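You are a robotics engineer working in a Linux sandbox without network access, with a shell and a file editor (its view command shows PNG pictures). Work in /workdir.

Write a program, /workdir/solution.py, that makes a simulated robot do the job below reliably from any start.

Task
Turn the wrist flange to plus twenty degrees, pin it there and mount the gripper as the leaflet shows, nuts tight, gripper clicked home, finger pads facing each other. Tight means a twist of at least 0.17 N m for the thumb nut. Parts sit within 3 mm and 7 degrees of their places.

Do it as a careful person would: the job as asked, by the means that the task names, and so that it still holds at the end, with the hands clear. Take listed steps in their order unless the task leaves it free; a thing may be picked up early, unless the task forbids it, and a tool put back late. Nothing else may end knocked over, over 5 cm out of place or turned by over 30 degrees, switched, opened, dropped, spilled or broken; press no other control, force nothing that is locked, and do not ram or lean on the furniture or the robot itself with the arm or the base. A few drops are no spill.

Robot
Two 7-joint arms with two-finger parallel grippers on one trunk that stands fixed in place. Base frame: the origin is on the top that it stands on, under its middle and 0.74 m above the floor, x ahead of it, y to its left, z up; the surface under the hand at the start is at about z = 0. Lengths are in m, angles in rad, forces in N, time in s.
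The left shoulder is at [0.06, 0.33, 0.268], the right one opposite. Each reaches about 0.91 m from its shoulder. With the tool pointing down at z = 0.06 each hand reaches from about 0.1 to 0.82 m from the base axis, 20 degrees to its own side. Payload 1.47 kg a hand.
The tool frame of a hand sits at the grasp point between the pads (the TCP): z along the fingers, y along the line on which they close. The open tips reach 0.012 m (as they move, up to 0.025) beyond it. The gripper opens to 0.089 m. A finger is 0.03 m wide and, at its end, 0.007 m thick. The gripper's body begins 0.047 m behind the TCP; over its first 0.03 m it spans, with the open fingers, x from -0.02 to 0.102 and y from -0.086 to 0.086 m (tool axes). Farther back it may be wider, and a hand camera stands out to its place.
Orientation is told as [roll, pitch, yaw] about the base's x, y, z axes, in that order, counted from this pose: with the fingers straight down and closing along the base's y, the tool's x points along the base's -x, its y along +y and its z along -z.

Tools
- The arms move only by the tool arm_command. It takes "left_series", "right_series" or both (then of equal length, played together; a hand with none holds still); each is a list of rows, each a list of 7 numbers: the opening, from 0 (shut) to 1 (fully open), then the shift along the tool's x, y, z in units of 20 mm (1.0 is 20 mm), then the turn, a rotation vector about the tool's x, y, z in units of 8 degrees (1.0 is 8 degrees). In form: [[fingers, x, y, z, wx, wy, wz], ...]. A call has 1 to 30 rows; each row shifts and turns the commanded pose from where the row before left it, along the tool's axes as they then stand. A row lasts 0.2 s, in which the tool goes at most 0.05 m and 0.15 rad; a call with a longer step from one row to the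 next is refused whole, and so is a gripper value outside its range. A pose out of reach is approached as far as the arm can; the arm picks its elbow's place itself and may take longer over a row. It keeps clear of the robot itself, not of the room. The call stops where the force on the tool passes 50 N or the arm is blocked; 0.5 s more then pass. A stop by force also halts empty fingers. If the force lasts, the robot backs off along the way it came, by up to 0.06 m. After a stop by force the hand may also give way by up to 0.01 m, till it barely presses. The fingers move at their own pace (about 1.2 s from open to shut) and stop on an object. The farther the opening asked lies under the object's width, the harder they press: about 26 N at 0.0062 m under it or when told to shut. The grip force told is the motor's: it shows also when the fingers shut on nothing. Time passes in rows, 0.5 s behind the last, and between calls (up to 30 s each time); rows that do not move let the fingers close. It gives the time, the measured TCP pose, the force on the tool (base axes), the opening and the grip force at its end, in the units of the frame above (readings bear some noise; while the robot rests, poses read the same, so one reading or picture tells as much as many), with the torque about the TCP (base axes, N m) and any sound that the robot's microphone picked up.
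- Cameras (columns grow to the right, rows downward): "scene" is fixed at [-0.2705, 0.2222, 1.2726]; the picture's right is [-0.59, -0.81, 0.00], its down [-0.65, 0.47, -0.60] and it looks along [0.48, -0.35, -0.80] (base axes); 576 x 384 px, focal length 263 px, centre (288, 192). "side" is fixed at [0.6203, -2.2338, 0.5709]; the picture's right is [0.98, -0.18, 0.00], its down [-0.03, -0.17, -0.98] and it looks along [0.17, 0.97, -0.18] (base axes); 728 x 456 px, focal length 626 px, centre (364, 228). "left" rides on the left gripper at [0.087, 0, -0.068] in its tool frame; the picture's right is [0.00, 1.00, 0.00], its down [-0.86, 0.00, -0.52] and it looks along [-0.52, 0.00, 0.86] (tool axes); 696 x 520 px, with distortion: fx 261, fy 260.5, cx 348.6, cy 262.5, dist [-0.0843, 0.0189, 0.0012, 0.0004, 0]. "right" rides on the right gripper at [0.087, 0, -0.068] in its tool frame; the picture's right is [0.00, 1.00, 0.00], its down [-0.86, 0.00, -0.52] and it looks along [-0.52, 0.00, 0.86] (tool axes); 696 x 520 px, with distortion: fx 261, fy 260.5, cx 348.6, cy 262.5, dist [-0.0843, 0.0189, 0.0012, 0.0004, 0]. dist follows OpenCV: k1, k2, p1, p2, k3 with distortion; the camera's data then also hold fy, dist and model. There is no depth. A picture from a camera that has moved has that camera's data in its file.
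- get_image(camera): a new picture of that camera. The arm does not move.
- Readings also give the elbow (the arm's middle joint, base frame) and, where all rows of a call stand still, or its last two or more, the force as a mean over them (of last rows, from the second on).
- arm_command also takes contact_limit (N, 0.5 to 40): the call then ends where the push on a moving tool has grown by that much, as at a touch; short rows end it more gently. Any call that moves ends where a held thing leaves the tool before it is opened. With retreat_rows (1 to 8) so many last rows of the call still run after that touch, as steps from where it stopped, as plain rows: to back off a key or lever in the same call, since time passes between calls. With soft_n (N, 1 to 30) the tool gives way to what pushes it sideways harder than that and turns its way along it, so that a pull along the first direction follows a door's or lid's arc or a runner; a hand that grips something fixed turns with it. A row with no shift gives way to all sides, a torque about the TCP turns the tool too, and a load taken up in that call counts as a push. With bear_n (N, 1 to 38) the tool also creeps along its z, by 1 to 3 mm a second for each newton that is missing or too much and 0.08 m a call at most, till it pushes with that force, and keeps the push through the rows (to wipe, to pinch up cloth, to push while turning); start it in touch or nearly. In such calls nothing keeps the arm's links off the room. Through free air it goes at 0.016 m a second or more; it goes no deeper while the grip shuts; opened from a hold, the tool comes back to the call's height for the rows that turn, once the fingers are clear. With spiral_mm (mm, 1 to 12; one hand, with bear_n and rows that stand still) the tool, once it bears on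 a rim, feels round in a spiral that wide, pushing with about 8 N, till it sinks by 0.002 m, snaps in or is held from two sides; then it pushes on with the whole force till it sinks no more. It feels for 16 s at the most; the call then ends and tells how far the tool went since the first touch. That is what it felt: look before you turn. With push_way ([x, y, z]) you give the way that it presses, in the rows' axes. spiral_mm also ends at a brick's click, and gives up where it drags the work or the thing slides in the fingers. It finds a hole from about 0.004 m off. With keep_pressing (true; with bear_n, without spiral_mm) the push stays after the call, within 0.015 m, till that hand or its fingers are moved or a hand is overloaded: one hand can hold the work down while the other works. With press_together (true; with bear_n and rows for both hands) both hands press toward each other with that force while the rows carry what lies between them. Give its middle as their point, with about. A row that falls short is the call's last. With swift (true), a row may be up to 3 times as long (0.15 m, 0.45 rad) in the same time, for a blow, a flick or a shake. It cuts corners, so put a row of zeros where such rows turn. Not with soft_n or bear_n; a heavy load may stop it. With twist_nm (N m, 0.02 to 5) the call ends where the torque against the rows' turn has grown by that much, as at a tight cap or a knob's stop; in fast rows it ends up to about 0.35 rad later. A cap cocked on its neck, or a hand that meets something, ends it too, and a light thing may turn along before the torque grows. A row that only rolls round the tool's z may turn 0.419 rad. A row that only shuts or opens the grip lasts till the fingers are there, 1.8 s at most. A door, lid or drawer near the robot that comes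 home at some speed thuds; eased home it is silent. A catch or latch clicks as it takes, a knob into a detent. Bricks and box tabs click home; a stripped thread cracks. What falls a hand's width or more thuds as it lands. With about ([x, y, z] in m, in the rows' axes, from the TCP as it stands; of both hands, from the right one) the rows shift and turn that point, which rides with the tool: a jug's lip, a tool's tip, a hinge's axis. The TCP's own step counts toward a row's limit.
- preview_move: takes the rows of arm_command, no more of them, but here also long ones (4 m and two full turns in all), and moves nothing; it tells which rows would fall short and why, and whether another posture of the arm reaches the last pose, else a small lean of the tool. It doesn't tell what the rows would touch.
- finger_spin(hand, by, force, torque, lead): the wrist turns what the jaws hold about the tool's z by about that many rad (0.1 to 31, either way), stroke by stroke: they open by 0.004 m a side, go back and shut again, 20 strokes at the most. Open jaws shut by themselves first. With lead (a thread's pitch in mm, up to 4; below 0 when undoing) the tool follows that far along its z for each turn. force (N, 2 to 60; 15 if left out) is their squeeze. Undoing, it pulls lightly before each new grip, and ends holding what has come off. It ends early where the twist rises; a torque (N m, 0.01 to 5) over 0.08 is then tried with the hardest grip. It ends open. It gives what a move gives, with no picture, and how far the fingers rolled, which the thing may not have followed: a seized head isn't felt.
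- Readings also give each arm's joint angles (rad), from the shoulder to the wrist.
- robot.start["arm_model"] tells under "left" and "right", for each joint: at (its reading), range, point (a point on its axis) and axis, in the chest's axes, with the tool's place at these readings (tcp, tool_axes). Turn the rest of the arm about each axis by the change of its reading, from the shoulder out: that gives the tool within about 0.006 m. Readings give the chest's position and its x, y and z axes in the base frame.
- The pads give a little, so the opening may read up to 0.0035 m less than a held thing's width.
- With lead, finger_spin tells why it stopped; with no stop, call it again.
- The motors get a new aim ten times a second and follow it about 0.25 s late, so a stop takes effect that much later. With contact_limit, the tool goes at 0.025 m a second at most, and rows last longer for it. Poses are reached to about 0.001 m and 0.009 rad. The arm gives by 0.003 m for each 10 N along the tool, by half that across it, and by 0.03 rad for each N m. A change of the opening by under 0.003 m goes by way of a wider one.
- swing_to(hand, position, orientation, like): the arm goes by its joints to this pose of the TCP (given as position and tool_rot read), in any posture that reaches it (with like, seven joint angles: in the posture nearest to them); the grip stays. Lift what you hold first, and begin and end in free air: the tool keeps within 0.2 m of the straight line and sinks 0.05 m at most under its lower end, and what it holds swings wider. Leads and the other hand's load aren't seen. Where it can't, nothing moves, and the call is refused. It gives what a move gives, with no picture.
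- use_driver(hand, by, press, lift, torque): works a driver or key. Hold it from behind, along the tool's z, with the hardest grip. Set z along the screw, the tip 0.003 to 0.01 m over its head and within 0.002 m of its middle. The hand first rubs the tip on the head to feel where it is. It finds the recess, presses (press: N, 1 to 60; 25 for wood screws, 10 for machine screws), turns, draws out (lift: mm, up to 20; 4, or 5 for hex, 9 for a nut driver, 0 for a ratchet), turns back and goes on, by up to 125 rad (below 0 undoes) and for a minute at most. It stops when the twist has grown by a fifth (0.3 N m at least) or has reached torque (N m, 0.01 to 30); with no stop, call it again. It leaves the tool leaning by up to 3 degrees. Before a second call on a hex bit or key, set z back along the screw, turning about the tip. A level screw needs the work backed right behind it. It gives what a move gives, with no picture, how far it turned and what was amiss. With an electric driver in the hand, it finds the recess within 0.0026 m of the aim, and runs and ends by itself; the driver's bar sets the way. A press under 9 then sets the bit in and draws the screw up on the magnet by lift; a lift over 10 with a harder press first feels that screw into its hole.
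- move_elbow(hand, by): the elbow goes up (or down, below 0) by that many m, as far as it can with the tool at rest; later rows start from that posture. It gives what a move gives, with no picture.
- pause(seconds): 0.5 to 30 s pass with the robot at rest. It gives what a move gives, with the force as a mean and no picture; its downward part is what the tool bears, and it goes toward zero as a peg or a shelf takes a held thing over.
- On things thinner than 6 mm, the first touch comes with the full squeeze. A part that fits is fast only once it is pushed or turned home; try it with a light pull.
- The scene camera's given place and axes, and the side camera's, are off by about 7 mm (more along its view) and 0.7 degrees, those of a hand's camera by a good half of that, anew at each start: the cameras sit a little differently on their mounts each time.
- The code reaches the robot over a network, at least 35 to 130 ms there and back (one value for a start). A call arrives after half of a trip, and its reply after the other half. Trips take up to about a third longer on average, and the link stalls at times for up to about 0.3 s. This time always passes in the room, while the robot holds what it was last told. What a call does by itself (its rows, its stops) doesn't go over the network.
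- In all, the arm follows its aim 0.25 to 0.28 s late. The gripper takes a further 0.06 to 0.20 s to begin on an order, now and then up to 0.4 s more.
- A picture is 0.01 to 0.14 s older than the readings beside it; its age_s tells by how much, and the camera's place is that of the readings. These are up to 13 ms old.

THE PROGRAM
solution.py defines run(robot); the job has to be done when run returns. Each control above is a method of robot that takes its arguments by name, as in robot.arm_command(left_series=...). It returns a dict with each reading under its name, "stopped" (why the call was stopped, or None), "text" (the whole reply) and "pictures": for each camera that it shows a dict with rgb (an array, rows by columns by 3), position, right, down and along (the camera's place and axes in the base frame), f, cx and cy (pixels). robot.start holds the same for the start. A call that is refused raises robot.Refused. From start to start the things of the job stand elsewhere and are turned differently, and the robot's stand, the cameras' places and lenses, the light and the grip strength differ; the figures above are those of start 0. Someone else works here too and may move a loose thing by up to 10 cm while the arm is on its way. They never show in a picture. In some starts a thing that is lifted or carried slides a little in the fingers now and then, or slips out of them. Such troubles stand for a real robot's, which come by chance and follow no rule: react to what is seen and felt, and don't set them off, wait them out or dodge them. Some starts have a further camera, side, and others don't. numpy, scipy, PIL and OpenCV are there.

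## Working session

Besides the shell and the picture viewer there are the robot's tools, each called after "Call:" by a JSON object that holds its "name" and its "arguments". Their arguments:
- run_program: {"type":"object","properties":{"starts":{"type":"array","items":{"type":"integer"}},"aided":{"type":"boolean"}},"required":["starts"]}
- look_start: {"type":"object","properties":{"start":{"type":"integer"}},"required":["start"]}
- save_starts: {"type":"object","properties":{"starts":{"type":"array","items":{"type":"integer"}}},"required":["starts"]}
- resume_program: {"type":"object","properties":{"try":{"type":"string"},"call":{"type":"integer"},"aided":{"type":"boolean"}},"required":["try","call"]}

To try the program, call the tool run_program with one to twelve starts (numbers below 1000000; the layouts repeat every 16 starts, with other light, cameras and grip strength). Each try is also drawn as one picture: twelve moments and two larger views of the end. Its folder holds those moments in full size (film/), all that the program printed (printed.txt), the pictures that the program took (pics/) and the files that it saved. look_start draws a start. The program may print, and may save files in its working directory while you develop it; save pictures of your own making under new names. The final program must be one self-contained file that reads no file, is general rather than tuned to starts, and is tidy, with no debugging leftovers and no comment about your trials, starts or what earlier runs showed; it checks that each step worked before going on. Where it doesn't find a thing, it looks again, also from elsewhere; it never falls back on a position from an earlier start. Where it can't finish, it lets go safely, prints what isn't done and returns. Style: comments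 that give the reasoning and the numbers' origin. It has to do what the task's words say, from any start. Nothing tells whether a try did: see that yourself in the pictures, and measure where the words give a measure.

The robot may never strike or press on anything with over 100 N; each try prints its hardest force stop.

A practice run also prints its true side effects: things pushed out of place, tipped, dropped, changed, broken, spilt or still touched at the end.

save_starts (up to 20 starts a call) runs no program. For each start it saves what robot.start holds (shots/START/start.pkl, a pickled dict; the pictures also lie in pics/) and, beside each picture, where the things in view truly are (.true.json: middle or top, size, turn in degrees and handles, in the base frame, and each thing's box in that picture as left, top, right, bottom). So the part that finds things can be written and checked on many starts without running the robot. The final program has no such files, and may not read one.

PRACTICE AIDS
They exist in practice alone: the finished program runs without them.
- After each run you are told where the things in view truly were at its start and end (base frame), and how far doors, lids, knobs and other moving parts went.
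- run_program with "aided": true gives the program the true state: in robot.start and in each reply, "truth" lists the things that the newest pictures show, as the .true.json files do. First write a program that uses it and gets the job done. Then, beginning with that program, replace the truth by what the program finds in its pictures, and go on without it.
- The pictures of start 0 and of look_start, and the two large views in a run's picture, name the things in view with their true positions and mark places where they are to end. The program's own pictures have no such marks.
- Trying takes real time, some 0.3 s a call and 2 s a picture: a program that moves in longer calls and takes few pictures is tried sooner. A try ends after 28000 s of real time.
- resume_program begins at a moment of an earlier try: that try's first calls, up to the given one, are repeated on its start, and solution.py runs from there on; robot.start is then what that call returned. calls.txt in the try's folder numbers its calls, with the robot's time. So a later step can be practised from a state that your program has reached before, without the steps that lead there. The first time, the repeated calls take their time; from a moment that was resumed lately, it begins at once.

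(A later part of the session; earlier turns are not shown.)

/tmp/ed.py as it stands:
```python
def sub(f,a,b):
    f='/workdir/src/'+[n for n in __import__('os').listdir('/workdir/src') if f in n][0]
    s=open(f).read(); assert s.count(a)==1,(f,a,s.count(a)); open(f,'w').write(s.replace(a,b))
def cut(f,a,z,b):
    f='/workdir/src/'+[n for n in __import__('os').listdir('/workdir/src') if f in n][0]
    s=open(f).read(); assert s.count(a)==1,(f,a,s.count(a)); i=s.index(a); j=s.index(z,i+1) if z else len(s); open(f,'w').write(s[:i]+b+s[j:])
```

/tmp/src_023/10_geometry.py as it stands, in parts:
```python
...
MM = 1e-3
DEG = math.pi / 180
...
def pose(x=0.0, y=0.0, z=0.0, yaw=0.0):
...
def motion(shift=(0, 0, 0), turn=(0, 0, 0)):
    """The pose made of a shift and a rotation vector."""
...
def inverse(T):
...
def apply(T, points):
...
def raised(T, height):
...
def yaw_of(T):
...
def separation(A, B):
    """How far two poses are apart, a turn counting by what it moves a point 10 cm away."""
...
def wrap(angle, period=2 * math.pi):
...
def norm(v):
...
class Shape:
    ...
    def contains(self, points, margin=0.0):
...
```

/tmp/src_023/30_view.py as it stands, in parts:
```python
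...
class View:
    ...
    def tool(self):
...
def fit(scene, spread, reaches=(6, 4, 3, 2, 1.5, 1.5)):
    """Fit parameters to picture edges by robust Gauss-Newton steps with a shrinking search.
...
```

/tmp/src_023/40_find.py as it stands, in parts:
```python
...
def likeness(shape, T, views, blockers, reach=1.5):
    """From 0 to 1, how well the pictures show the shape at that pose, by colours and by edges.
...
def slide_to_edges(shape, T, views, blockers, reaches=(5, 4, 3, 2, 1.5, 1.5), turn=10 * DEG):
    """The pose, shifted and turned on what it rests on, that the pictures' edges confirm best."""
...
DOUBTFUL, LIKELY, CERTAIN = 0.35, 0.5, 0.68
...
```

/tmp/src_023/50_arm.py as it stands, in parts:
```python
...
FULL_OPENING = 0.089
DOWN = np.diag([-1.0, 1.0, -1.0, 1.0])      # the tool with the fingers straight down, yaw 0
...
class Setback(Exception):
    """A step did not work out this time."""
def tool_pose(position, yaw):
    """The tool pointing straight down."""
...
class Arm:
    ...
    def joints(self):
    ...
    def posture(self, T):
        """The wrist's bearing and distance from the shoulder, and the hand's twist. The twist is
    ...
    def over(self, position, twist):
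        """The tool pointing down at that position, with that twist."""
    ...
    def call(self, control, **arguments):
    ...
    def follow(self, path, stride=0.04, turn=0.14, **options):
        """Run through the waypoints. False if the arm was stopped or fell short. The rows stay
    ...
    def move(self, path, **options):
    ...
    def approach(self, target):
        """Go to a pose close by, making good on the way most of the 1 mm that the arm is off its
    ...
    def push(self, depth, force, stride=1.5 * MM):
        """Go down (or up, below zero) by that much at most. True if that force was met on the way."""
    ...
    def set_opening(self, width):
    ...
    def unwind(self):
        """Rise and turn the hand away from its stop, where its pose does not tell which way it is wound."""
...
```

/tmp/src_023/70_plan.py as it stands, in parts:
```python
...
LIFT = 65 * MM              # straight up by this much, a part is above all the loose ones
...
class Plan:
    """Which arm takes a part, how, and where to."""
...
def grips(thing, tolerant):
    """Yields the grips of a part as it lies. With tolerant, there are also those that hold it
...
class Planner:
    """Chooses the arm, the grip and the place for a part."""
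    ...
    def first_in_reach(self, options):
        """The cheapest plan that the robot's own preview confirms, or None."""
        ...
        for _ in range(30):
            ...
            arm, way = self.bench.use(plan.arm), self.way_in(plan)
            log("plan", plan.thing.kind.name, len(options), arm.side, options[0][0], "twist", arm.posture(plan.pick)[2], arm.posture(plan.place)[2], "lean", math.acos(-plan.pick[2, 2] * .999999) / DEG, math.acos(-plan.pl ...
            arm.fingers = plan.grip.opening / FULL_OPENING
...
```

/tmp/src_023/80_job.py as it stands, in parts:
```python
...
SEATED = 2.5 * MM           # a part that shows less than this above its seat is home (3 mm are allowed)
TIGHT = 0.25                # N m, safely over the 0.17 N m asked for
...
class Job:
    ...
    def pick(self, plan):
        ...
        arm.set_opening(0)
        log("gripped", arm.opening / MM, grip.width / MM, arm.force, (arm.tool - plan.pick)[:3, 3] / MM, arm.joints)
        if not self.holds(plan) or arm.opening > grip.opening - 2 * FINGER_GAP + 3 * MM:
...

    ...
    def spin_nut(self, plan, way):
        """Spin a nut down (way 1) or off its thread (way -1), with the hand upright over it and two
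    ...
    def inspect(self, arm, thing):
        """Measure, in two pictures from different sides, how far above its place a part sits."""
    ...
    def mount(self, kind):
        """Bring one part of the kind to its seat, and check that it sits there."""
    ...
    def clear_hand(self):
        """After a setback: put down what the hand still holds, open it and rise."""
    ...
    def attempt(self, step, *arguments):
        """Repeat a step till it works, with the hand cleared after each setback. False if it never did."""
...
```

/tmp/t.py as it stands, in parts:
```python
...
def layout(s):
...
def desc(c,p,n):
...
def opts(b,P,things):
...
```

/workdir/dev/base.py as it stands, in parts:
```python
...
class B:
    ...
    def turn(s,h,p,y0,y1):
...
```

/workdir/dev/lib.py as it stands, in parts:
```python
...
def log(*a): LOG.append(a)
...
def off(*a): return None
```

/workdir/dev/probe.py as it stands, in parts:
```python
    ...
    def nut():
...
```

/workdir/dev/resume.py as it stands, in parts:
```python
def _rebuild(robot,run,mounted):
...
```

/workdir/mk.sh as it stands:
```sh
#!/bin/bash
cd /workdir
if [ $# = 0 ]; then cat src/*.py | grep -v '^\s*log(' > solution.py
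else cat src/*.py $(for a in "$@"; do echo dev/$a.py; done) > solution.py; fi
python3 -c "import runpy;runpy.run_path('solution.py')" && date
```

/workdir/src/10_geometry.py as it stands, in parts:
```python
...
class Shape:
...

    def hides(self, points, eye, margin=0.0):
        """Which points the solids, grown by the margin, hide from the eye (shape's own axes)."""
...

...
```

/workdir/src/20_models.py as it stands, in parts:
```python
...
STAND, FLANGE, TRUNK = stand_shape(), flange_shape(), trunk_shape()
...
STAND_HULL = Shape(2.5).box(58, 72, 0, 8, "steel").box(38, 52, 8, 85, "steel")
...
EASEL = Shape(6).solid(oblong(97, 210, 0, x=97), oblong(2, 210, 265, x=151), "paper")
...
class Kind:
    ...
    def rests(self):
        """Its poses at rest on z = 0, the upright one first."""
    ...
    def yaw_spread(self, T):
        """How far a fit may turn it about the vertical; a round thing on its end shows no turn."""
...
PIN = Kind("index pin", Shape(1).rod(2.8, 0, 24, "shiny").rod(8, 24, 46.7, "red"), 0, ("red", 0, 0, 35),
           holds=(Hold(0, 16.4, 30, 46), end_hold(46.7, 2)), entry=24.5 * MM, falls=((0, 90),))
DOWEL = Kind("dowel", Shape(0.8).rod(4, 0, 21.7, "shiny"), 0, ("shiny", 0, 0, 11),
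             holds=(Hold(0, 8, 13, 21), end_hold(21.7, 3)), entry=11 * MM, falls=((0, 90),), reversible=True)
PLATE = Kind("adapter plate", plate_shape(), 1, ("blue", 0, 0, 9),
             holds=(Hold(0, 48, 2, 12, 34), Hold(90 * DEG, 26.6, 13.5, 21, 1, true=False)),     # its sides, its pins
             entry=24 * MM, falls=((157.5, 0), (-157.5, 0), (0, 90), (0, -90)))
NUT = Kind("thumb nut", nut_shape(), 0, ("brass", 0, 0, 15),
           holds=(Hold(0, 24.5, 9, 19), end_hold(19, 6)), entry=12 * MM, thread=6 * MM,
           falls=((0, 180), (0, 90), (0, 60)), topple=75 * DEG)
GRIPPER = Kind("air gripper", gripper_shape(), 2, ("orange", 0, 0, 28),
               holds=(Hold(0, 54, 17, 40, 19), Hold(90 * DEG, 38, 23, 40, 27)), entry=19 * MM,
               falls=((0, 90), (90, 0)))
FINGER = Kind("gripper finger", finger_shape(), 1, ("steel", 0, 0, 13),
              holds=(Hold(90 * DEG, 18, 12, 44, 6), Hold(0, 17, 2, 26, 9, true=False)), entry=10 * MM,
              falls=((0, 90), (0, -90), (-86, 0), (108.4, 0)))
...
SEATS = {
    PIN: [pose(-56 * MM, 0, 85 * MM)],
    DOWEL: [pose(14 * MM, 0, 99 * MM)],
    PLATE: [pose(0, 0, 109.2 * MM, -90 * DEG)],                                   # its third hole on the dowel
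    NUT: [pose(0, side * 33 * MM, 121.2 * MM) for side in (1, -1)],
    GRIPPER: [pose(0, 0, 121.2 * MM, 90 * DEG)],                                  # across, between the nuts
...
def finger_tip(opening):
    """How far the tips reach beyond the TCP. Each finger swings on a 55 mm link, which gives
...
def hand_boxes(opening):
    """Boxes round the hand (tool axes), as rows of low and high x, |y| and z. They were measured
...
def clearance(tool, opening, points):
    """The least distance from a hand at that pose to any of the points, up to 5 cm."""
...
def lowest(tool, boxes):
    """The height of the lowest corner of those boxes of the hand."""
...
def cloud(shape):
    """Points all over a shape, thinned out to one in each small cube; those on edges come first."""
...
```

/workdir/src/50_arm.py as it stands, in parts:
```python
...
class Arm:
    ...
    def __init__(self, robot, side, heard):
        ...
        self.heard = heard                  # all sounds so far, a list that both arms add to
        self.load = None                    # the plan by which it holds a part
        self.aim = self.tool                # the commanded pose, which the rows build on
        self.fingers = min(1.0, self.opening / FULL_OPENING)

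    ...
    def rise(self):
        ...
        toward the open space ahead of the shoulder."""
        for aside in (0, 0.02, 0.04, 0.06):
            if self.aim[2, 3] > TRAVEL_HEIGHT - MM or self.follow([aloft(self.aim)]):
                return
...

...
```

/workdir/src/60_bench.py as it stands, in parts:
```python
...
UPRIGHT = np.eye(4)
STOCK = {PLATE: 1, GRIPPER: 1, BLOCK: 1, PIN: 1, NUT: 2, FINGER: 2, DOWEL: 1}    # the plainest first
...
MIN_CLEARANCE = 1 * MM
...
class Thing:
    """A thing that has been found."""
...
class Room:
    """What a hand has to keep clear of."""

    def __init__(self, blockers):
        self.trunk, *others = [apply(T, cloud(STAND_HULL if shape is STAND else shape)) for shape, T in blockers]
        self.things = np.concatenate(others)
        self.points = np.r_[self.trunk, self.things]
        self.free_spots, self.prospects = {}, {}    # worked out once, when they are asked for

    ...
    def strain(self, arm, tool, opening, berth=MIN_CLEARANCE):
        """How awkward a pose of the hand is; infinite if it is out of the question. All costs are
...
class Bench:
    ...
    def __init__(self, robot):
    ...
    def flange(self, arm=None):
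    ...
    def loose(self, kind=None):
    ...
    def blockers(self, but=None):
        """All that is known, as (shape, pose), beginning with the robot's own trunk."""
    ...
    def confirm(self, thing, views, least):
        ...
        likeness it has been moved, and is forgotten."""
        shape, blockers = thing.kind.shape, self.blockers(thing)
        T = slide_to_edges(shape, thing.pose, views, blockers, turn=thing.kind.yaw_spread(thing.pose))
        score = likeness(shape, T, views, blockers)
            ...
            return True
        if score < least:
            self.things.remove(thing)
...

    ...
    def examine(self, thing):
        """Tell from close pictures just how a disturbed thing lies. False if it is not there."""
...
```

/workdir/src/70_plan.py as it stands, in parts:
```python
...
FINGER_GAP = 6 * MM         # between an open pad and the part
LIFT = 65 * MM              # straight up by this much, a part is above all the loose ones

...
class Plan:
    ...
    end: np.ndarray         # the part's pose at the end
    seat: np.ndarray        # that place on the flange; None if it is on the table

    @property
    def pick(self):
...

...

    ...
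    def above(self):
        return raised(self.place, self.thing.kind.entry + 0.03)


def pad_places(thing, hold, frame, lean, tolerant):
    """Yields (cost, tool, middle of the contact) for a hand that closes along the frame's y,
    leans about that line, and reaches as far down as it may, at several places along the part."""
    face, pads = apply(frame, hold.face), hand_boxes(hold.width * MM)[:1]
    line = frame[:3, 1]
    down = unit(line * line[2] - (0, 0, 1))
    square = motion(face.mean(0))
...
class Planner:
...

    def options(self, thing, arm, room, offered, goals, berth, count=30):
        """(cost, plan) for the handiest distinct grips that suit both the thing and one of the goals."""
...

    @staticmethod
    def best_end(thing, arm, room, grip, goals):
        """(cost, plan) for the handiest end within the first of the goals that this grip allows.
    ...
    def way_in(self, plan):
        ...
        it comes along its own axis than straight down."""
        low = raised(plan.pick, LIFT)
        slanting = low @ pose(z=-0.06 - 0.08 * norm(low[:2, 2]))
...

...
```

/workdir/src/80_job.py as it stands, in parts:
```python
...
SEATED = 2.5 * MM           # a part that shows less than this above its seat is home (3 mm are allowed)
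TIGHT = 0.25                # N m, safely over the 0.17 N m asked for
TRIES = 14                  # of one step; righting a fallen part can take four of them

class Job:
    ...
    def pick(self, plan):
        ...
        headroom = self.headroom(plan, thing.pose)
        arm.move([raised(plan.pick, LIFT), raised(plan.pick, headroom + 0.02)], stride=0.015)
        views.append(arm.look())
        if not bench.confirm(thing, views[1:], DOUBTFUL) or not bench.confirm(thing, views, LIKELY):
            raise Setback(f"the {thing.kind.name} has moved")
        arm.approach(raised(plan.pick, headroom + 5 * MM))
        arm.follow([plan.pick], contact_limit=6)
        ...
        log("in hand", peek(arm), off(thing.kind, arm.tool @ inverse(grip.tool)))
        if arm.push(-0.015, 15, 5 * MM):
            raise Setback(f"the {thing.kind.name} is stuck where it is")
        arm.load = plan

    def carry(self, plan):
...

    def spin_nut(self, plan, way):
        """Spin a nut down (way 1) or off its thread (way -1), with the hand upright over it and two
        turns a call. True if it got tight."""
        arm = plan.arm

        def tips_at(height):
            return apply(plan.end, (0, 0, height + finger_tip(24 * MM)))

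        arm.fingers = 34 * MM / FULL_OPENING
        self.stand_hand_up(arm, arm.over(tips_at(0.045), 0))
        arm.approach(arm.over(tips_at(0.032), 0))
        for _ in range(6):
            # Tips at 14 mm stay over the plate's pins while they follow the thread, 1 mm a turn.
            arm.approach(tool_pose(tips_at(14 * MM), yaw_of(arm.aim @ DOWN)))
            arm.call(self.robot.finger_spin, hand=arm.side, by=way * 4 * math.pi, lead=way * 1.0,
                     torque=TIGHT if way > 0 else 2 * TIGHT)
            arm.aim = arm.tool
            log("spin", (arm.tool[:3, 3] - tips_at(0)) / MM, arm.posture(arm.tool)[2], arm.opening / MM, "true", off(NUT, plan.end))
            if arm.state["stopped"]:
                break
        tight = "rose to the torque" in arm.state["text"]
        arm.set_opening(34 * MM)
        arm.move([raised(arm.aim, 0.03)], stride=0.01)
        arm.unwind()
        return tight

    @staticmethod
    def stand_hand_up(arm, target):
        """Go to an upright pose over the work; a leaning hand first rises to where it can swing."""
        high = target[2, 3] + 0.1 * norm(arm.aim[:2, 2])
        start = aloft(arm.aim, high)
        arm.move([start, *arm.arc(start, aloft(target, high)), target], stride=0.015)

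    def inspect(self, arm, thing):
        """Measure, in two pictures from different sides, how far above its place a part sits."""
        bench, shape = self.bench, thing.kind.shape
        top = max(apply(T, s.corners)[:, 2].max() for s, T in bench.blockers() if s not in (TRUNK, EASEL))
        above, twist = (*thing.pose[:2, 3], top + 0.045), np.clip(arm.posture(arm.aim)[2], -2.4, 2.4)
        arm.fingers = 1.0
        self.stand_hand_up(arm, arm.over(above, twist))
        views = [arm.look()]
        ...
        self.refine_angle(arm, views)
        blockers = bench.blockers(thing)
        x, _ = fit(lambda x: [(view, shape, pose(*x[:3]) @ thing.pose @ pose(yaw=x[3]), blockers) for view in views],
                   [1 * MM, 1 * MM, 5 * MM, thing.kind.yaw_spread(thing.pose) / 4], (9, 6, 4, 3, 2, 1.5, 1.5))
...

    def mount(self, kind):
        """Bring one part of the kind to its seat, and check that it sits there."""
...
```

```bash
cd /workdir; python3 - <<'E'
exec(open('/tmp/ed.py').read())
# A: confirm
cut('60_','''        shape, blockers = thing.kind.shape, self.blockers(thing)
        T = slide_to_edges(shape, thing.pose''','''        if score < least:''','''        shape, blockers, turn = thing.kind.shape, self.blockers(thing), thing.kind.yaw_spread(thing.pose)
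        if likeness(shape, thing.pose, views, blockers) is None:
            return True
        fits = []
        # A fit can take an edge for its neighbour, so a middling one is begun again from all round.
        for shift in 3 * MM * np.array([(0, 0), (1, 0), (-1, 0), (0, 1), (0, -1)]):
            T = slide_to_edges(shape, pose(*shift) @ thing.pose, views, blockers, turn=turn)
            fits.append((likeness(shape, T, views, blockers) or 0, T))
            if fits[-1][0] > 0.78:
                break
        score, T = max(fits, key=first)
        log("confirm", thing.kind.name, (T - thing.pose)[:2, 3] / MM, wrap(yaw_of(T @ inverse(thing.pose))) / DEG, score, len(fits), "true", off(thing.kind, T))
''')
# B: inspect
cut('80_','''        blockers = bench.blockers(thing)
        x, _ = fit(lambda x: [(view, shape, pose(*x[:3])''','''    def mount(self''','''        blockers, meant, fits = bench.blockers(thing), thing.pose, []

        def moved(x):
            return pose(*x[:3]) @ meant @ pose(yaw=x[3])

        for reaches in ((9, 6, 4, 3, 2, 1.5, 1.5), (3, 2, 1.5)):        # far from its seat, and close to it
            x, _ = fit(lambda x: [(view, shape, moved(x), blockers) for view in views],
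                       [1 * MM, 1 * MM, 5 * MM, thing.kind.yaw_spread(meant) / 4], reaches)
            fits.append((likeness(shape, moved(x), views, blockers) or 0, x))
        score, x = max(fits, key=first)
        log("inspect", thing.kind.name, x[:3] / MM, x[3] / DEG, score, "true", off(thing.kind, thing.pose))
        if score > CERTAIN and norm(x[:2]) < SEATED and x[2] > -SEATED:
            return x[2]
        # In doubt, it is looked for round there in more pictures.
        if not bench.examine(thing) or shape.mismatch(thing.pose, meant) > SEATED:
            raise Setback(f"the {thing.kind.name} does not show where it was put")
        return thing.pose[2, 3] - meant[2, 3]

''')
sub('10_','''    def hides(self, points''','''    def mismatch(self, A, B):
        """How far the shape at pose A lies off itself at pose B; turns that look the same do not count."""
        return norm(apply(A, self.corners)[:, None] - apply(B, self.corners)).min(1).max()

    def hides(self, points''')
# D: nut
sub('80_','''TIGHT = 0.25                # N m, safely over the 0.17 N m asked for
''','''TIGHT = 0.175               # N m, the 0.17 N m asked for
FIRM = 0.25                 # N m, what the nuts get where the pads' friction allows it
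''')
sub('80_','TIGHT = 0.175               # N m, the 0.17 N m asked for','TIGHT = 0.175               # N m, just over the 0.17 N m asked for')
cut('80_','''    def spin_nut(self''','''    @staticmethod
    def stand_hand_up''','''    def spin_nut(self, plan, way):
        """Spin a nut down (way 1) or off its thread (way -1), with the hand upright over it and two
        turns a call. True if it got tight."""
        arm, opening = plan.arm, 34 * MM

        def tips_at(height):
            return apply(plan.end, (0, 0, height + finger_tip(24 * MM)))

        def straddle():
            """Tips at 14 mm stay over the plate's pins while they follow the thread, 1 mm a turn."""
            arm.approach(tool_pose(tips_at(14 * MM), yaw_of(arm.aim @ DOWN)))

        def withstands(twist):
            """Whether the nut resists that twist, in one stroke from the middle of the wrist's range."""
            arm.move([arm.aim @ motion(turn=(0, 0, arm.sign * arm.joints[-1]))])
            straddle()
            arm.set_opening(0)
            arm.follow([arm.aim @ motion(turn=(0, 0, 2.5))], twist_nm=twist)
            resisted = "torque grew" in arm.state["text"]
            arm.set_opening(opening)
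            return resisted

        arm.fingers, tight = opening / FULL_OPENING, False
        self.stand_hand_up(arm, arm.over(tips_at(0.045), 0))
        arm.approach(arm.over(tips_at(0.032), 0))
        for turns in range(2, 16, 2):
            straddle()
            reply = arm.call(self.robot.finger_spin, hand=arm.side, by=way * 4 * math.pi, lead=way * 1.0,
                             torque=FIRM if way > 0 else 2 * FIRM)
            arm.aim = arm.tool
            log("spin", (arm.tool[:3, 3] - tips_at(0)) / MM, arm.posture(arm.tool)[2], arm.opening / MM, "true", off(NUT, plan.end))
            # The thread has six turns. Beyond them, a weak grip may just be sliding round the nut.
            tight = "rose to the torque" in reply["text"] or (way > 0 and turns > 6 and withstands(TIGHT))
            if tight or "off its thread" in reply["text"]:
                break
        arm.set_opening(opening)
        arm.move([raised(arm.aim, 0.03)], stride=0.01)
        arm.unwind()
        return tight

''')
# E: under the dial
sub('50_','''        self.load = None                    # the plan by which it holds a part
''','''        self.load = None                    # the plan by which it holds a part
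        self.way_back = []                  # waypoints to pass before it may rise, while it is under something
''')
sub('50_','''        for aside in (0, 0.02, 0.04, 0.06):
''','''        self.follow(self.way_back, stride=0.015)
        self.way_back = []
        for aside in (0, 0.02, 0.04, 0.06):
''')
sub('60_','''    def __init__(self, blockers):
        self.trunk, *others = [apply(T, cloud(STAND_HULL if shape is STAND else shape)) for shape, T in blockers]''',
'''    def __init__(self, blockers, stand=STAND_HULL):
        self.trunk, *others = [apply(T, cloud(stand if shape is STAND else shape)) for shape, T in blockers]''')
sub('70_','''    seat: np.ndarray        # that place on the flange; None if it is on the table
''','''    seat: np.ndarray        # that place on the flange; None if it is on the table
    slant: tuple = (0, 0)   # how far the hand goes along x and y as it lifts the part, for each m up
''')
sub('70_','''        return raised(self.place, self.thing.kind.entry + 0.03)
''','''        return raised(self.place, self.thing.kind.entry + 0.03)

    def lifted(self, height):
        return lift(self.slant, height) @ self.pick


def lift(slant, height):
    return pose(slant[0] * height, slant[1] * height, height)
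''')
cut('70_','''    def options(self, thing''','''    @staticmethod
    def best_end''','''    def picks(self, thing, arm, room, offered, berth):
        """Yields (cost, grip, slant) for the grips that the hand can get to with that berth. Where it
        cannot come straight down because of the dial, a leaning hand may still reach in under it."""
        stand, corners = self.bench.stand, apply(thing.pose, thing.kind.shape.corners)

        def covered(slant):
            return STAND_HULL.contains(apply(inverse(stand) @ lift(slant, LIFT), corners), 2 * MM).any()

        near = berth == MIN_CLEARANCE and norm((thing.pose - stand)[:2, 3]) < 0.15
        bare, free = Room(self.bench.blockers(thing), STAND), not covered((0, 0))
        for grip in offered:
            pick = thing.pose @ grip.tool
            cost = room.strain(arm, pick, grip.opening, berth) if free else math.inf
            if cost < math.inf:
                yield grip.cost + cost, grip, (0, 0)
            elif near and (cost := bare.strain(arm, pick, grip.opening)) < math.inf:
                for share in (0.5, 1):      # of the hand's own lean
                    slant = share * pick[:2, 2] / pick[2, 2]
                    if not covered(slant) and all(
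                            space.strain(arm, lift(slant, LIFT * part) @ pick, grip.opening) < math.inf
                            for space, part in ((room, 1), (bare, 2 / 3), (bare, 1 / 3))):
                        yield grip.cost + cost + 4, grip, slant
                        break

    def options(self, thing, arm, room, offered, goals, berth, count=30):
        """(cost, plan) for the handiest distinct grips that suit both the thing and one of the goals."""
        options = []
        for cost, grip, slant in sorted(self.picks(thing, arm, room, offered, berth), key=first):
            pick = thing.pose @ grip.tool
            if any(separation(pick, plan.pick) < 0.015 for _, plan in options if plan.grip.square or not grip.square):
                continue
            # The open hand has to clear the part itself, and the closing one must catch nothing else.
            if min(clearance(grip.tool, grip.opening, cloud(thing.kind.shape)),
                   clearance(pick, grip.width, room.things)) < MIN_CLEARANCE:
                continue
            end_cost, plan = self.best_end(thing, arm, room, grip, goals)
            if plan:
                plan.slant = slant
                repeats = sum(other is arm and separation(pick, T) < 0.03 for other, T in self.tried)
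                options.append((cost + end_cost + 2 * repeats, plan))
            if len(options) == count:
                break
        return options

''')
sub('70_','low = raised(plan.pick, LIFT)','low = plan.lifted(LIFT)')
sub('70_','LIFT = 65 * MM              # straight up by this much, a part is above all the loose ones','LIFT = 65 * MM              # lifted by this much, a part is above all the loose ones')
sub('80_','''        arm.move([raised(plan.pick, LIFT), raised(plan.pick, headroom + 0.02)], stride=0.015)
''','''        arm.way_back = [plan.lifted(LIFT)] if any(plan.slant) else []
        arm.move([plan.lifted(LIFT), plan.lifted(headroom + 0.02)], stride=0.015)
''')
sub('80_','arm.approach(raised(plan.pick, headroom + 5 * MM))','arm.approach(plan.lifted(headroom + 5 * MM))')
sub('80_','''        if arm.push(-0.015, 15, 5 * MM):
            raise Setback(f"the {thing.kind.name} is stuck where it is")
        arm.load = plan
''','''        if not arm.follow([lift(plan.slant, 0.015) @ arm.aim], stride=5 * MM, contact_limit=15):
            raise Setback(f"the {thing.kind.name} did not come away")
        arm.load = plan
        arm.move(arm.way_back, stride=0.015)
        arm.way_back = []
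''')
E
./mk.sh; cat > /tmp/mc.py <<'E'
import sys; A=sys.argv[1:]; sys.argv=['x','lib']
exec(open('/tmp/t.py').read())
def case(seed):
    rng=np.random.default_rng(seed); s=int(rng.integers(16)); b=layout(s)
    kind=[PIN,DOWEL,NUT,FINGER,PIN,DOWEL,PLATE,GRIPPER][seed%8]
    for k,seats in SEATS.items():
        if k is kind: break
        for t,seat in zip(b.loose(k),seats): t.seat=seat; t.pose=b.flange()@seat
    if not b.loose(kind): b.things.append(Thing(kind,UPRIGHT))
    t=b.loose(kind)[0]; bl=b.blockers(t)
    while True:
        ri=int(rng.integers(1,len(kind.rests))); rest=kind.rests[ri]; level=.008*(rng.random()<.25 and kind not in(PLATE,GRIPPER))
        a=rng.uniform(70,290)*DEG; r=rng.uniform(.04,.115 if kind in(PLATE,GRIPPER) else .1); rel=np.array([r*math.cos(a),r*math.sin(a)])
        T=b.stand@pose(*rel,level,rng.uniform(0,6.3))@pose(*-apply(rest,kind.middle)[:2])@rest
        pts=apply(T,cloud(kind.shape))+(0,0,.0003)
        if level and (abs(rel)>(.056,.07)).any(): continue
        if not any(sh.contains(apply(inverse(U),pts)).any() for sh,U in bl): break
    t.pose=T; return b,t,f'{seed} L{s} {(b.stand[:2,3]*100).round()} {kind.name[-6:]} r{ri} z{level*1000:.0f} {(rel/MM).round()}'
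if A[0]!='lib':
  for seed in map(int,A):
    b,t,d=case(seed); t0=time.time(); tol,o=opts(b,Planner(b),[t])
    print(d,tol,(desc(*o[0],len(o))[7:]+(' SLANT' if any(o[0][1].slant) else '')) if o else 'NONE','%.0fs'%(time.time()-t0),flush=True)
E
export OMP_NUM_THREADS=1; (timeout 560 python3 /tmp/mc.py $(seq 0 15) > /tmp/pa.txt 2>&1 & timeout 560 python3 /tmp/mc.py $(seq 16 31) > /tmp/pb.txt 2>&1; wait); cat /tmp/pa.txt /tmp/pb.txt
```

```text
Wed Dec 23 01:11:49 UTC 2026
0 L13 [28. -4.] ex pin r1 z0 [-87. -10.] 2 n2 r c22.8 g4.6 lean 23,23 tw -1.5,1.5 room 5,32 op48 TABLE0.0 h0.0 SLANT 22s
1 L7 [23. -9.] dowel r1 z0 [-20.  95.] 1 1 r c10.9 g2.5 lean 0,90 tw 0.8,-2.5 room 8,3 op20 seat 6s
2 L13 [28. -4.] mb nut r2 z0 [-82.   1.] 2 NONE 12s
3 L12 [28.  1.] finger r3 z0 [33. 93.] 2 n10 l c11.3 g2.2 lean 8,8 tw 0.9,0.5 room 3,50 op30 TABLE0.1 h0.0 34s
4 L11 [23. -9.] ex pin r1 z0 [-98.  -0.] 2 n12 r c18.9 g3.9 lean 15,15 tw 1.7,-1.8 room 5,36 op68 TABLE0.0 h0.0 SLANT 26s
5 L10 [28.  1.] dowel r1 z0 [ -4. -91.] 2 35 l c14.2 g2.5 lean 0,0 tw 0.1,0.7 room 4,50 op26 TABLE0.0 h0.0 33s
6 L7 [23. -9.]  plate r1 z0 [-72.  55.] 2 NONE 6s
7 L15 [28. 11.] ripper r2 z0 [-102.   29.] 2 n18 r c15.8 g3.6 lean 23,23 tw -1.0,1.6 room 3,50 op73 TABLE0.0 h0.0 37s
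8 L11 [23. -9.] ex pin r1 z0 [ 12. -88.] 2 n22 r c13.2 g2.7 lean 8,8 tw -2.2,1.0 room 6,28 op59 TABLE0.0 h0.0 37s
9 L6 [28. 11.] dowel r1 z0 [-80. -33.] 2 NONE 9s
10 L12 [28.  1.] mb nut r3 z0 [ 26. -85.] 1 n14 r c7.2 g2.0 lean 23,38 tw -1.4,0.3 room 4,10 op37 seat 7s
11 L2 [28. 11.] finger r1 z0 [-94.  11.] 2 n2 r c23.4 g6.2 lean 30,30 tw -0.8,-1.6 room 0,41 op49 TABLE0.0 h0.0 SLANT 22s
12 L9 [28.  1.] ex pin r1 z0 [  5. -93.] 2 n2 r c18.5 g3.6 lean 0,0 tw -2.0,0.3 room 2,45 op59 TABLE0.0 h0.0 22s
13 L14 [23. -4.] dowel r1 z8 [-25. -65.] 2 NONE 5s
14 L2 [28. 11.]  plate r3 z0 [ 9. 88.] 2 n60 l c10.8 g0.5 lean 8,8 tw 1.9,-1.3 room 17,50 op60 TABLE0.0 h0.0 19s
15 L14 [23. -4.] ripper r2 z0 [ -16. -107.] 2 n26 l c10.6 g1.5 lean 0,0 tw -0.9,-1.1 room 10,50 op59 TABLE0.0 h0.0 34s
16 L8 [23.  1.] ex pin r1 z0 [ 19. -97.] 0 n3 r c11.9 g1.6 lean 15,75 tw 0.2,1.7 room 9,3 op28 seat 0s
17 L11 [23. -9.] dowel r1 z0 [-74.  21.] 2 NONE 8s
18 L14 [23. -4.] mb nut r3 z8 [-49. -64.] 2 NONE 4s
19 L9 [28.  1.] finger r3 z0 [-80.  -7.] 2 NONE 8s
20 L14 [23. -4.] ex pin r1 z0 [  1. -93.] 1 n2 l c10.6 g3.0 lean 8,83 tw -1.1,2.2 room 4,15 op28 seat 6s
21 L4 [23.  1.] dowel r1 z8 [ 10. -60.] 2 NONE 6s
22 L12 [28.  1.]  plate r4 z0 [-107.   15.] 1 n14 r c10.9 g1.3 lean 15,75 tw -0.7,-1.5 room 2,4 op60 seat 9s
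23 L0 [28.  1.] ripper r2 z0 [30. 98.] 1 n8 l c6.8 g1.3 lean 8,83 tw 0.7,2.0 room 5,16 op50 seat 9s
24 L6 [28. 11.] ex pin r1 z8 [-30. -70.] 2 n12 r c15.2 g3.2 lean 8,8 tw -2.3,1.1 room 6,50 op59 TABLE0.0 h0.0 34s
25 L8 [23.  1.] dowel r1 z0 [ 5. 96.] 2 55 r c22.8 g2.6 lean 8,8 tw 0.5,-0.2 room 14,50 op34 TABLE0.0 h0.0 37s
26 L13 [28. -4.] mb nut r2 z0 [-80.  56.] 2 n57 l c13.1 g2.8 lean 8,8 tw -2.3,0.1 room 9,50 op51 TABLE0.0 h0.0 35s
27 L0 [28.  1.] finger r3 z0 [-84.  -2.] 2 n4 l c18.7 g3.5 lean 23,23 tw -1.2,0.1 room 3,50 op39 TABLE0.1 h0.0 SLANT 24s
28 L10 [28.  1.] ex pin r1 z0 [-12. -96.] 1 n4 r c9.9 g2.3 lean 60,30 tw -1.5,1.2 room 4,7 op28 seat 7s
29 L14 [23. -4.] dowel r1 z8 [-35. -69.] 2 2 l c20.0 g4.2 lean 8,8 tw -0.1,-0.3 room 5,50 op36 TABLE0.0 h0.0 SLANT 31s
30 L1 [23.  6.]  plate r4 z0 [-92. -57.] 2 n12 r c12.0 g2.6 lean 0,0 tw -1.5,-0.4 room 4,50 op80 TABLE0.0 h0.0 25s
31 L8 [23.  1.] ripper r2 z0 [-37. 107.] 1 n6 l c8.2 g1.9 lean 45,45 tw 0.7,1.9 room 3,15 op50 seat 8s
```

```bash
cd /workdir; cat > /tmp/mc2.py <<'E'
import sys; S=sys.argv[1:]; sys.argv=['x','lib']
exec(open('/tmp/mc.py').read())
from collections import Counter
for seed in map(int,S):
    b,t,d=case(seed); P=Planner(b); G=list(grips(t,True)); bl=b.blockers(t)
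    names={TRUNK:'trunk',EASEL:'easel',STAND:'stand',FLANGE:'flange',**{k.shape:k.name for k in STOCK}}
    cl=[(names[s],apply(T,cloud(s))) for s,T in bl]; st=np.r_[cl[2][1],cl[3][1]]
    ok=[g for g in G if clearance(t.pose@g.tool,g.opening,st)>MM]
    ok2=[g for g in ok if lowest(t.pose@g.tool,hand_boxes(g.opening))>MM]
    c=Counter(tuple(n[-6:] for n,p in cl if clearance(t.pose@g.tool,g.opening,p)<MM) for g in ok2)
    room=Room(bl); bare=Room(bl,STAND)
    print(d,'axis',t.pose[:3,2].round(1),len(G),len(ok),len(ok2),c.most_common(4),[sum(bare.strain(a,t.pose@g.tool,g.opening)<math.inf for g in ok2) for a in b.arms],[len(list(P.picks(t,a,room,ok2,MM))) for a in b.arms],flush=True)
E
export OMP_NUM_THREADS=1; (python3 /tmp/mc2.py 2 6 9 13 > /tmp/pa.txt 2>&1 & python3 /tmp/mc2.py 17 18 19 21 > /tmp/pb.txt 2>&1; wait); cat /tmp/pa.txt /tmp/pb.txt
```

```text
2 L13 [28. -4.] mb nut r2 z0 [-82.   1.] axis [-0.5  0.8  0. ] 3700 523 370 [((), 173), (('trunk',), 150), (('ex pin',), 26), ((' block',), 10)] [np.int64(161), np.int64(161)] [140, 140]
6 L7 [23. -9.]  plate r1 z0 [-72.  55.] axis [ 0.3 -0.3 -0.9] 1870 34 24 [(('trunk',), 24)] [0, 0] [0, 0]
9 L6 [28. 11.] dowel r1 z0 [-80. -33.] axis [-0.2 -1.   0. ] 1840 222 148 [((), 60), (('trunk',), 52), (('ex pin',), 36)] [np.int64(48), np.int64(48)] [32, 32]
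13 L14 [23. -4.] dowel r1 z8 [-25. -65.] axis [0. 1. 0.] 1840 0 0 [] [0, 0] [0, 0]
17 L11 [23. -9.] dowel r1 z0 [-74.  21.] axis [-0.1 -1.   0. ] 1840 140 84 [(('trunk',), 68), ((), 16)] [np.int64(16), np.int64(16)] [12, 12]
18 L14 [23. -4.] mb nut r3 z8 [-49. -64.] axis [-0.6 -0.6  0.5] 1570 425 354 [(('trunk',), 174), ((), 161), (('ex pin',), 13), (('ex pin', ' plate'), 3)] [np.int64(64), np.int64(60)] [46, 46]
19 L9 [28.  1.] finger r3 z0 [-80.  -7.] axis [-0.3 -1.   0.1] 3180 186 125 [((), 88), (('trunk',), 21), (('ex pin',), 15), (('ex pin', 'ripper'), 1)] [np.int64(64), np.int64(53)] [25, 22]
21 L4 [23.  1.] dowel r1 z8 [ 10. -60.] axis [-0.9  0.4  0. ] 1840 0 0 [] [0, 0] [0, 0]
```

```bash
cd /workdir; python3 - <<'E'
exec(open('/tmp/ed.py').read())
sub('60_','''        self.free_spots, self.prospects =''','''        self.bare = self if stand is STAND else Room(blockers, STAND)   # with the space under the dial open
        self.free_spots, self.prospects =''')
sub('70_','''        bare, free = Room(self.bench.blockers(thing), STAND), not covered((0, 0))
''','''        bare, free = room.bare, not covered((0, 0))
''')
sub('70_','clearance(pick, grip.width, room.things))','clearance(pick, grip.width, room.bare.things))')
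E
export OMP_NUM_THREADS=1; (timeout 570 python3 /tmp/mc.py 2 9 $(seq 32 47) > /tmp/pa.txt 2>&1 & timeout 570 python3 /tmp/mc.py 17 18 19 $(seq 48 63) > /tmp/pb.txt 2>&1; wait); cat /tmp/pa.txt /tmp/pb.txt | grep 'NONE\|SLANT'; cat /tmp/pa.txt /tmp/pb.txt | wc -l
```

```text
2 L13 [28. -4.] mb nut r2 z0 [-82.   1.] 2 n55 l c17.3 g1.7 lean 30,30 tw -1.1,0.8 room 0,50 op31 TABLE0.0 h0.0 SLANT 32s
9 L6 [28. 11.] dowel r1 z0 [-80. -33.] 2 12 l c19.7 g3.0 lean 38,38 tw -1.7,1.7 room 0,50 op34 TABLE0.0 h0.0 SLANT 33s
32 L14 [23. -4.] ex pin r1 z0 [-76.  37.] 2 n2 r c24.8 g3.2 lean 15,15 tw 1.1,1.1 room 2,50 op59 TABLE0.0 h0.0 SLANT 18s
38 L3 [23.  1.]  plate r2 z0 [-87.  -7.] 2 NONE 7s
39 L15 [28. 11.] ripper r1 z0 [-110.  -28.] 1 n3 r c11.0 g1.6 lean 60,30 tw 1.1,-2.1 room 0,27 op66 seat SLANT 9s
42 L1 [23.  6.] mb nut r1 z0 [-73.  12.] 1 n14 l c28.6 g1.9 lean 53,23 tw 1.6,-0.1 room 0,50 op37 TABLE-0.3 h0.7 SLANT 6s
43 L8 [23.  1.] finger r2 z0 [-97.   5.] 2 NONE 8s
45 L14 [23. -4.] dowel r1 z0 [-80. -43.] 2 18 l c22.4 g3.4 lean 30,30 tw -1.4,-0.2 room 0,50 op36 TABLE0.0 h0.0 SLANT 34s
46 L8 [23.  1.]  plate r1 z0 [-68.  51.] 2 NONE 9s
17 L11 [23. -9.] dowel r1 z0 [-74.  21.] 2 8 l c27.1 g3.6 lean 38,38 tw -1.3,0.7 room 0,50 op36 TABLE0.0 h0.0 SLANT 26s
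18 L14 [23. -4.] mb nut r3 z8 [-49. -64.] 2 n22 l c17.8 g2.4 lean 15,15 tw -1.1,-1.3 room 0,35 op42 TABLE0.5 h0.0 SLANT 15s
19 L9 [28.  1.] finger r3 z0 [-80.  -7.] 2 n10 l c15.8 g3.0 lean 23,23 tw -0.9,2.2 room 0,50 op50 TABLE0.1 h0.0 SLANT 23s
48 L2 [28. 11.] ex pin r1 z0 [-82.  -4.] 1 n8 l c13.1 g2.4 lean 38,53 tw -0.7,2.4 room 0,4 op28 seat SLANT 3s
49 L0 [28.  1.] dowel r1 z0 [-71.  31.] 2 NONE 5s
50 L12 [28.  1.] mb nut r3 z0 [-97. -18.] 2 n15 l c17.4 g2.8 lean 23,23 tw -0.7,0.9 room 0,50 op51 TABLE0.5 h0.0 SLANT 18s
52 L15 [28. 11.] ex pin r1 z0 [-82.  29.] 1 n12 l c12.6 g2.4 lean 30,60 tw 1.9,-0.6 room 0,4 op28 seat SLANT 4s
56 L5 [23.  6.] ex pin r1 z0 [-80.  30.] 2 n9 l c26.2 g3.9 lean 30,30 tw -1.4,1.1 room 0,23 op68 TABLE0.0 h0.0 SLANT 24s
57 L1 [23.  6.] dowel r1 z0 [-77. -15.] 2 4 l c29.6 g5.5 lean 53,53 tw 1.4,-2.3 room 0,50 op41 TABLE0.0 h0.0 SLANT 15s
59 L12 [28.  1.] finger r3 z0 [-85.  40.] 2 n13 r c18.9 g2.9 lean 38,38 tw 2.2,-0.7 room 0,50 op50 TABLE0.1 h0.0 SLANT 36s
61 L6 [28. 11.] dowel r1 z0 [ 32. -91.] 2 NONE 14s
63 L7 [23. -9.] ripper r1 z0 [-95.  46.] 2 NONE 10s
37
```

```bash
cd /workdir; sed -i 's/log("gripped", arm.opening \/ MM, grip.width \/ MM,/log("gripped", arm.state[arm.side + "_gripper_force"], arm.opening \/ MM, grip.width \/ MM,/' src/80_job.py; sed -i 's/plan.grip.cost, plan.seat is not None)/plan.grip.cost, plan.seat is not None, plan.slant)/' src/70_plan.py; cat > dev/probe.py <<'E'
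def _run(robot):
    t=robot.start['time']
    if t<200:
        j=_rebuild(robot,'023_start60',0); b=j.bench; b.things.remove(b.loose(PIN)[0])
        print(j.attempt(j.mount,PIN))
    elif t<820:
        j=_rebuild(robot,'023_start55',6); b=j.bench; b.heard.append('snap')
        th=[t for t in b.things if t.seat is SEATS[FINGER][1]][0]; th.seat=None
        try: print(j.inspect(b.arms[0],th))
        except Setback as e: print(e)
        j.clear_hand(); print(j.attempt(j.mount,FINGER))
    else:
        j=_rebuild(robot,'023_start67',4); b=j.bench
        th=[t for t in b.things if t.seat is SEATS[NUT][0]][0]; a=b.arms[0]; a.unwind()
        print(j.spin_nut(Plan(th,a,None,b.flange(a)@pose(yaw=-.5*DEG)@th.seat,th.seat),1))
E
./mk.sh debug resume probe; python3 /tmp/replay.py 018_start1
```

```text
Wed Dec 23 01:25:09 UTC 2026Traceback (most recent call last):
  File "/tmp/replay.py", line 13, in <module>
    try: b.get_bearings()
         ~~~~~~~~~~~~~~^^
  File "/workdir/src/60_bench.py", line 183, in get_bearings
    arm.unwind()
    ~~~~~~~~~~^^
  File "/workdir/src/50_arm.py", line 188, in unwind
    self.rise()
    ~~~~~~~~~^^
  File "/workdir/src/50_arm.py", line 178, in rise
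    self.follow(self.way_back, stride=0.015)
    ~~~~~~~~~~~^^^^^^^^^^^^^^^^^^^^^^^^^^^^^
  File "/tmp/replay.py", line 6, in fol
    def fol(s,path,*a,**k): s.aim=path[-1]; return True
                                  ~~~~^^^^
IndexError: list index out of range
```

Call:
{"name": "resume_program", "arguments": {"try": "023_start67", "call": 212}}

```text
start 67: the program crashed; ended at 835 s after 0 calls; force stops 0; side effects: none; picture: runs/028_start67/film.png
truly, at the start (base frame, m): index pin middle [0.135, 0.218, 0.024], turned -48.0 degrees; dowel middle [0.306, 0.167, 0.033], turned -105.0 degrees; adapter plate middle [0.086, 0.082, 0.011], turned -74.0 degrees; gripper finger middle [0.168, -0.238, 0.024], turned 173.0 degrees; gripper finger middle [0.391, -0.202, 0.024], turned 167.0 degrees; thumb nut middle [0.325, -0.056, 0.01], turned 167.0 degrees; thumb nut middle [0.118, -0.209, 0.01], turned -132.0 degrees; air gripper middle [0.252, -0.225, 0.03], turned -173.0 degrees; wrist flange middle [0.227, 0.01, 0.102], turned to -0.0 degrees (shut -45.0, open 45.0); leaflet middle [0.531, 0.143, 0.133], turned -99.0 degrees; pin block middle [0.311, 0.186, 0.015], turned -105.0 degrees
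truly, at the end (base frame, m): index pin middle [0.177, -0.009, 0.109], turned -115.0 degrees; dowel middle [0.243, 0.014, 0.11], turned -125.0 degrees; adapter plate middle [0.23, 0.009, 0.12], turned -71.0 degrees; gripper finger middle [0.168, -0.238, 0.024], turned 173.0 degrees; gripper finger middle [0.391, -0.202, 0.024], turned 167.0 degrees; thumb nut middle [0.241, -0.021, 0.13], turned -137.0 degrees; thumb nut middle [0.219, 0.041, 0.131], turned 57.0 degrees; air gripper middle [0.252, -0.225, 0.03], turned -173.0 degrees; wrist flange middle [0.227, 0.009, 0.102], turned to 19.4 degrees (shut -45.0, open 45.0); pin block middle [0.311, 0.186, 0.015], turned -105.0 degrees; leaflet middle [0.531, 0.143, 0.133], turned -99.0 degrees
truly, parts that move: wrist flange turns from -45 (shut) to 45 (open) degrees: -0 at the start, -0 to 19.4 on the way, 19.4 at the end
Traceback (most recent call last):
  File "solution.py", line 2081, in run
    try: _run(_Spy(robot))
         ~~~~^^^^^^^^^^^^^
  File "solution.py", line 2117, in _run
    j=_rebuild(robot,'023_start67',4); b=j.bench
  File "solution.py", line 2099, in _rebuild
    b.get_bearings(); Arm.follow,Arm.straighten,Arm.look=keep
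    ~~~~~~~~~~~~~~^^
  File "solution.py", line 1271, in get_bearings
    arm.unwind()
    ~~~~~~~~~~^^
  File "solution.py", line 1066, in unwind
    self.rise()
    ~~~~~~~~~^^
  File "solution.py", line 1056, in rise
    self.follow(self.way_back, stride=0.015)
    ~~~~~~~~~~~^^^^^^^^^^^^^^^^^^^^^^^^^^^^^
  File "solution.py", line 2095, in fol
    def fol(s,path,*a,**k): s.aim=path[-1]; return True
                                  ~~~~^^^^
IndexError: list index out of range
```

Call:
{"name": "resume_program", "arguments": {"try": "023_start60", "call": 66}}

```text
start 60: the program crashed; ended at 129 s after 0 calls; force stops 0; side effects: none; picture: runs/029_start60/film.png
truly, at the start (base frame, m): dowel middle [0.286, 0.131, 0.033], turned -63.0 degrees; adapter plate middle [0.171, 0.3, 0.011], turned -87.0 degrees; gripper finger middle [0.236, -0.155, 0.024], turned 107.0 degrees; gripper finger middle [0.17, -0.297, 0.024], turned -129.0 degrees; thumb nut middle [0.227, -0.357, 0.01], turned 108.0 degrees; thumb nut middle [0.306, -0.26, 0.01], turned -68.0 degrees; air gripper middle [0.419, -0.133, 0.03], turned 101.0 degrees; wrist flange middle [0.277, 0.01, 0.102], turned to -0.0 degrees (shut -45.0, open 45.0); leaflet middle [0.576, 0.097, 0.133], turned -93.0 degrees; pin block middle [0.277, 0.149, 0.015], turned -63.0 degrees
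truly, at the end (base frame, m): index pin middle [0.193, -0.01, 0.009], turned -110.0 degrees; dowel middle [0.286, 0.131, 0.033], turned -63.0 degrees; adapter plate middle [0.171, 0.3, 0.011], turned -87.0 degrees; gripper finger middle [0.236, -0.155, 0.024], turned 107.0 degrees; gripper finger middle [0.17, -0.297, 0.024], turned -129.0 degrees; thumb nut middle [0.227, -0.357, 0.01], turned 108.0 degrees; thumb nut middle [0.306, -0.26, 0.01], turned -68.0 degrees; air gripper middle [0.419, -0.133, 0.03], turned 101.0 degrees; wrist flange middle [0.277, 0.009, 0.102], turned to 19.6 degrees (shut -45.0, open 45.0); pin block middle [0.277, 0.149, 0.015], turned -63.0 degrees; leaflet middle [0.576, 0.097, 0.133], turned -93.0 degrees
truly, parts that move: wrist flange turns from -45 (shut) to 45 (open) degrees: -0 at the start, -0.2 to 19.6 on the way, 19.6 at the end
Traceback (most recent call last):
  File "solution.py", line 2081, in run
    try: _run(_Spy(robot))
         ~~~~^^^^^^^^^^^^^
  File "solution.py", line 2108, in _run
    j=_rebuild(robot,'023_start60',0); b=j.bench; b.things.remove(b.loose(PIN)[0])
  File "solution.py", line 2099, in _rebuild
    b.get_bearings(); Arm.follow,Arm.straighten,Arm.look=keep
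    ~~~~~~~~~~~~~~^^
  File "solution.py", line 1271, in get_bearings
    arm.unwind()
    ~~~~~~~~~~^^
  File "solution.py", line 1066, in unwind
    self.rise()
    ~~~~~~~~~^^
  File "solution.py", line 1056, in rise
    self.follow(self.way_back, stride=0.015)
    ~~~~~~~~~~~^^^^^^^^^^^^^^^^^^^^^^^^^^^^^
  File "solution.py", line 2095, in fol
    def fol(s,path,*a,**k): s.aim=path[-1]; return True
                                  ~~~~^^^^
IndexError: list index out of range
```

Call:
{"name": "resume_program", "arguments": {"try": "023_start55", "call": 255}}

```text
start 55: the program crashed; ended at 807 s after 0 calls; force stops 0; side effects: none; picture: runs/030_start55/film.png
truly, at the start (base frame, m): index pin middle [0.304, 0.018, 0.024], turned -122.0 degrees; adapter plate middle [0.34, 0.124, 0.011], turned 179.0 degrees; gripper finger middle [0.361, -0.158, 0.024], turned 69.0 degrees; gripper finger middle [0.123, -0.16, 0.024], turned -99.0 degrees; thumb nut middle [0.265, -0.396, 0.01], turned 138.0 degrees; thumb nut middle [0.247, -0.222, 0.01], turned -165.0 degrees; air gripper middle [0.196, -0.287, 0.03], turned 157.0 degrees; leaflet middle [0.516, -0.214, 0.133], turned -85.0 degrees; wrist flange middle [0.227, -0.09, 0.102], turned to -0.0 degrees (shut -45.0, open 45.0)
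truly, at the end (base frame, m): index pin middle [0.177, -0.109, 0.109], turned -115.0 degrees; adapter plate middle [0.23, -0.09, 0.12], turned -69.0 degrees; gripper finger middle [0.245, -0.084, 0.195], turned 111.0 degrees; gripper finger middle [0.227, -0.093, 0.195], turned -69.0 degrees; thumb nut middle [0.242, -0.121, 0.13], turned -136.0 degrees; thumb nut middle [0.218, -0.059, 0.13], turned -145.0 degrees; air gripper middle [0.23, -0.09, 0.151], turned -69.0 degrees; wrist flange middle [0.227, -0.091, 0.102], turned to 20.5 degrees (shut -45.0, open 45.0); pin block middle [0.141, 0.061, 0.015], turned -90.0 degrees; leaflet middle [0.516, -0.214, 0.133], turned -85.0 degrees
truly, parts that move: wrist flange turns from -45 (shut) to 45 (open) degrees: -0 at the start, -0 to 20.7 on the way, 20.5 at the end
Traceback (most recent call last):
  File "solution.py", line 2081, in run
    try: _run(_Spy(robot))
         ~~~~^^^^^^^^^^^^^
  File "solution.py", line 2111, in _run
    j=_rebuild(robot,'023_start55',6); b=j.bench; b.heard.append('snap')
  File "solution.py", line 2099, in _rebuild
    b.get_bearings(); Arm.follow,Arm.straighten,Arm.look=keep
    ~~~~~~~~~~~~~~^^
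  File "solution.py", line 1271, in get_bearings
    arm.unwind()
    ~~~~~~~~~~^^
  File "solution.py", line 1066, in unwind
    self.rise()
    ~~~~~~~~~^^
  File "solution.py", line 1056, in rise
    self.follow(self.way_back, stride=0.015)
    ~~~~~~~~~~~^^^^^^^^^^^^^^^^^^^^^^^^^^^^^
  File "solution.py", line 2095, in fol
    def fol(s,path,*a,**k): s.aim=path[-1]; return True
                                  ~~~~^^^^
IndexError: list index out of range
```

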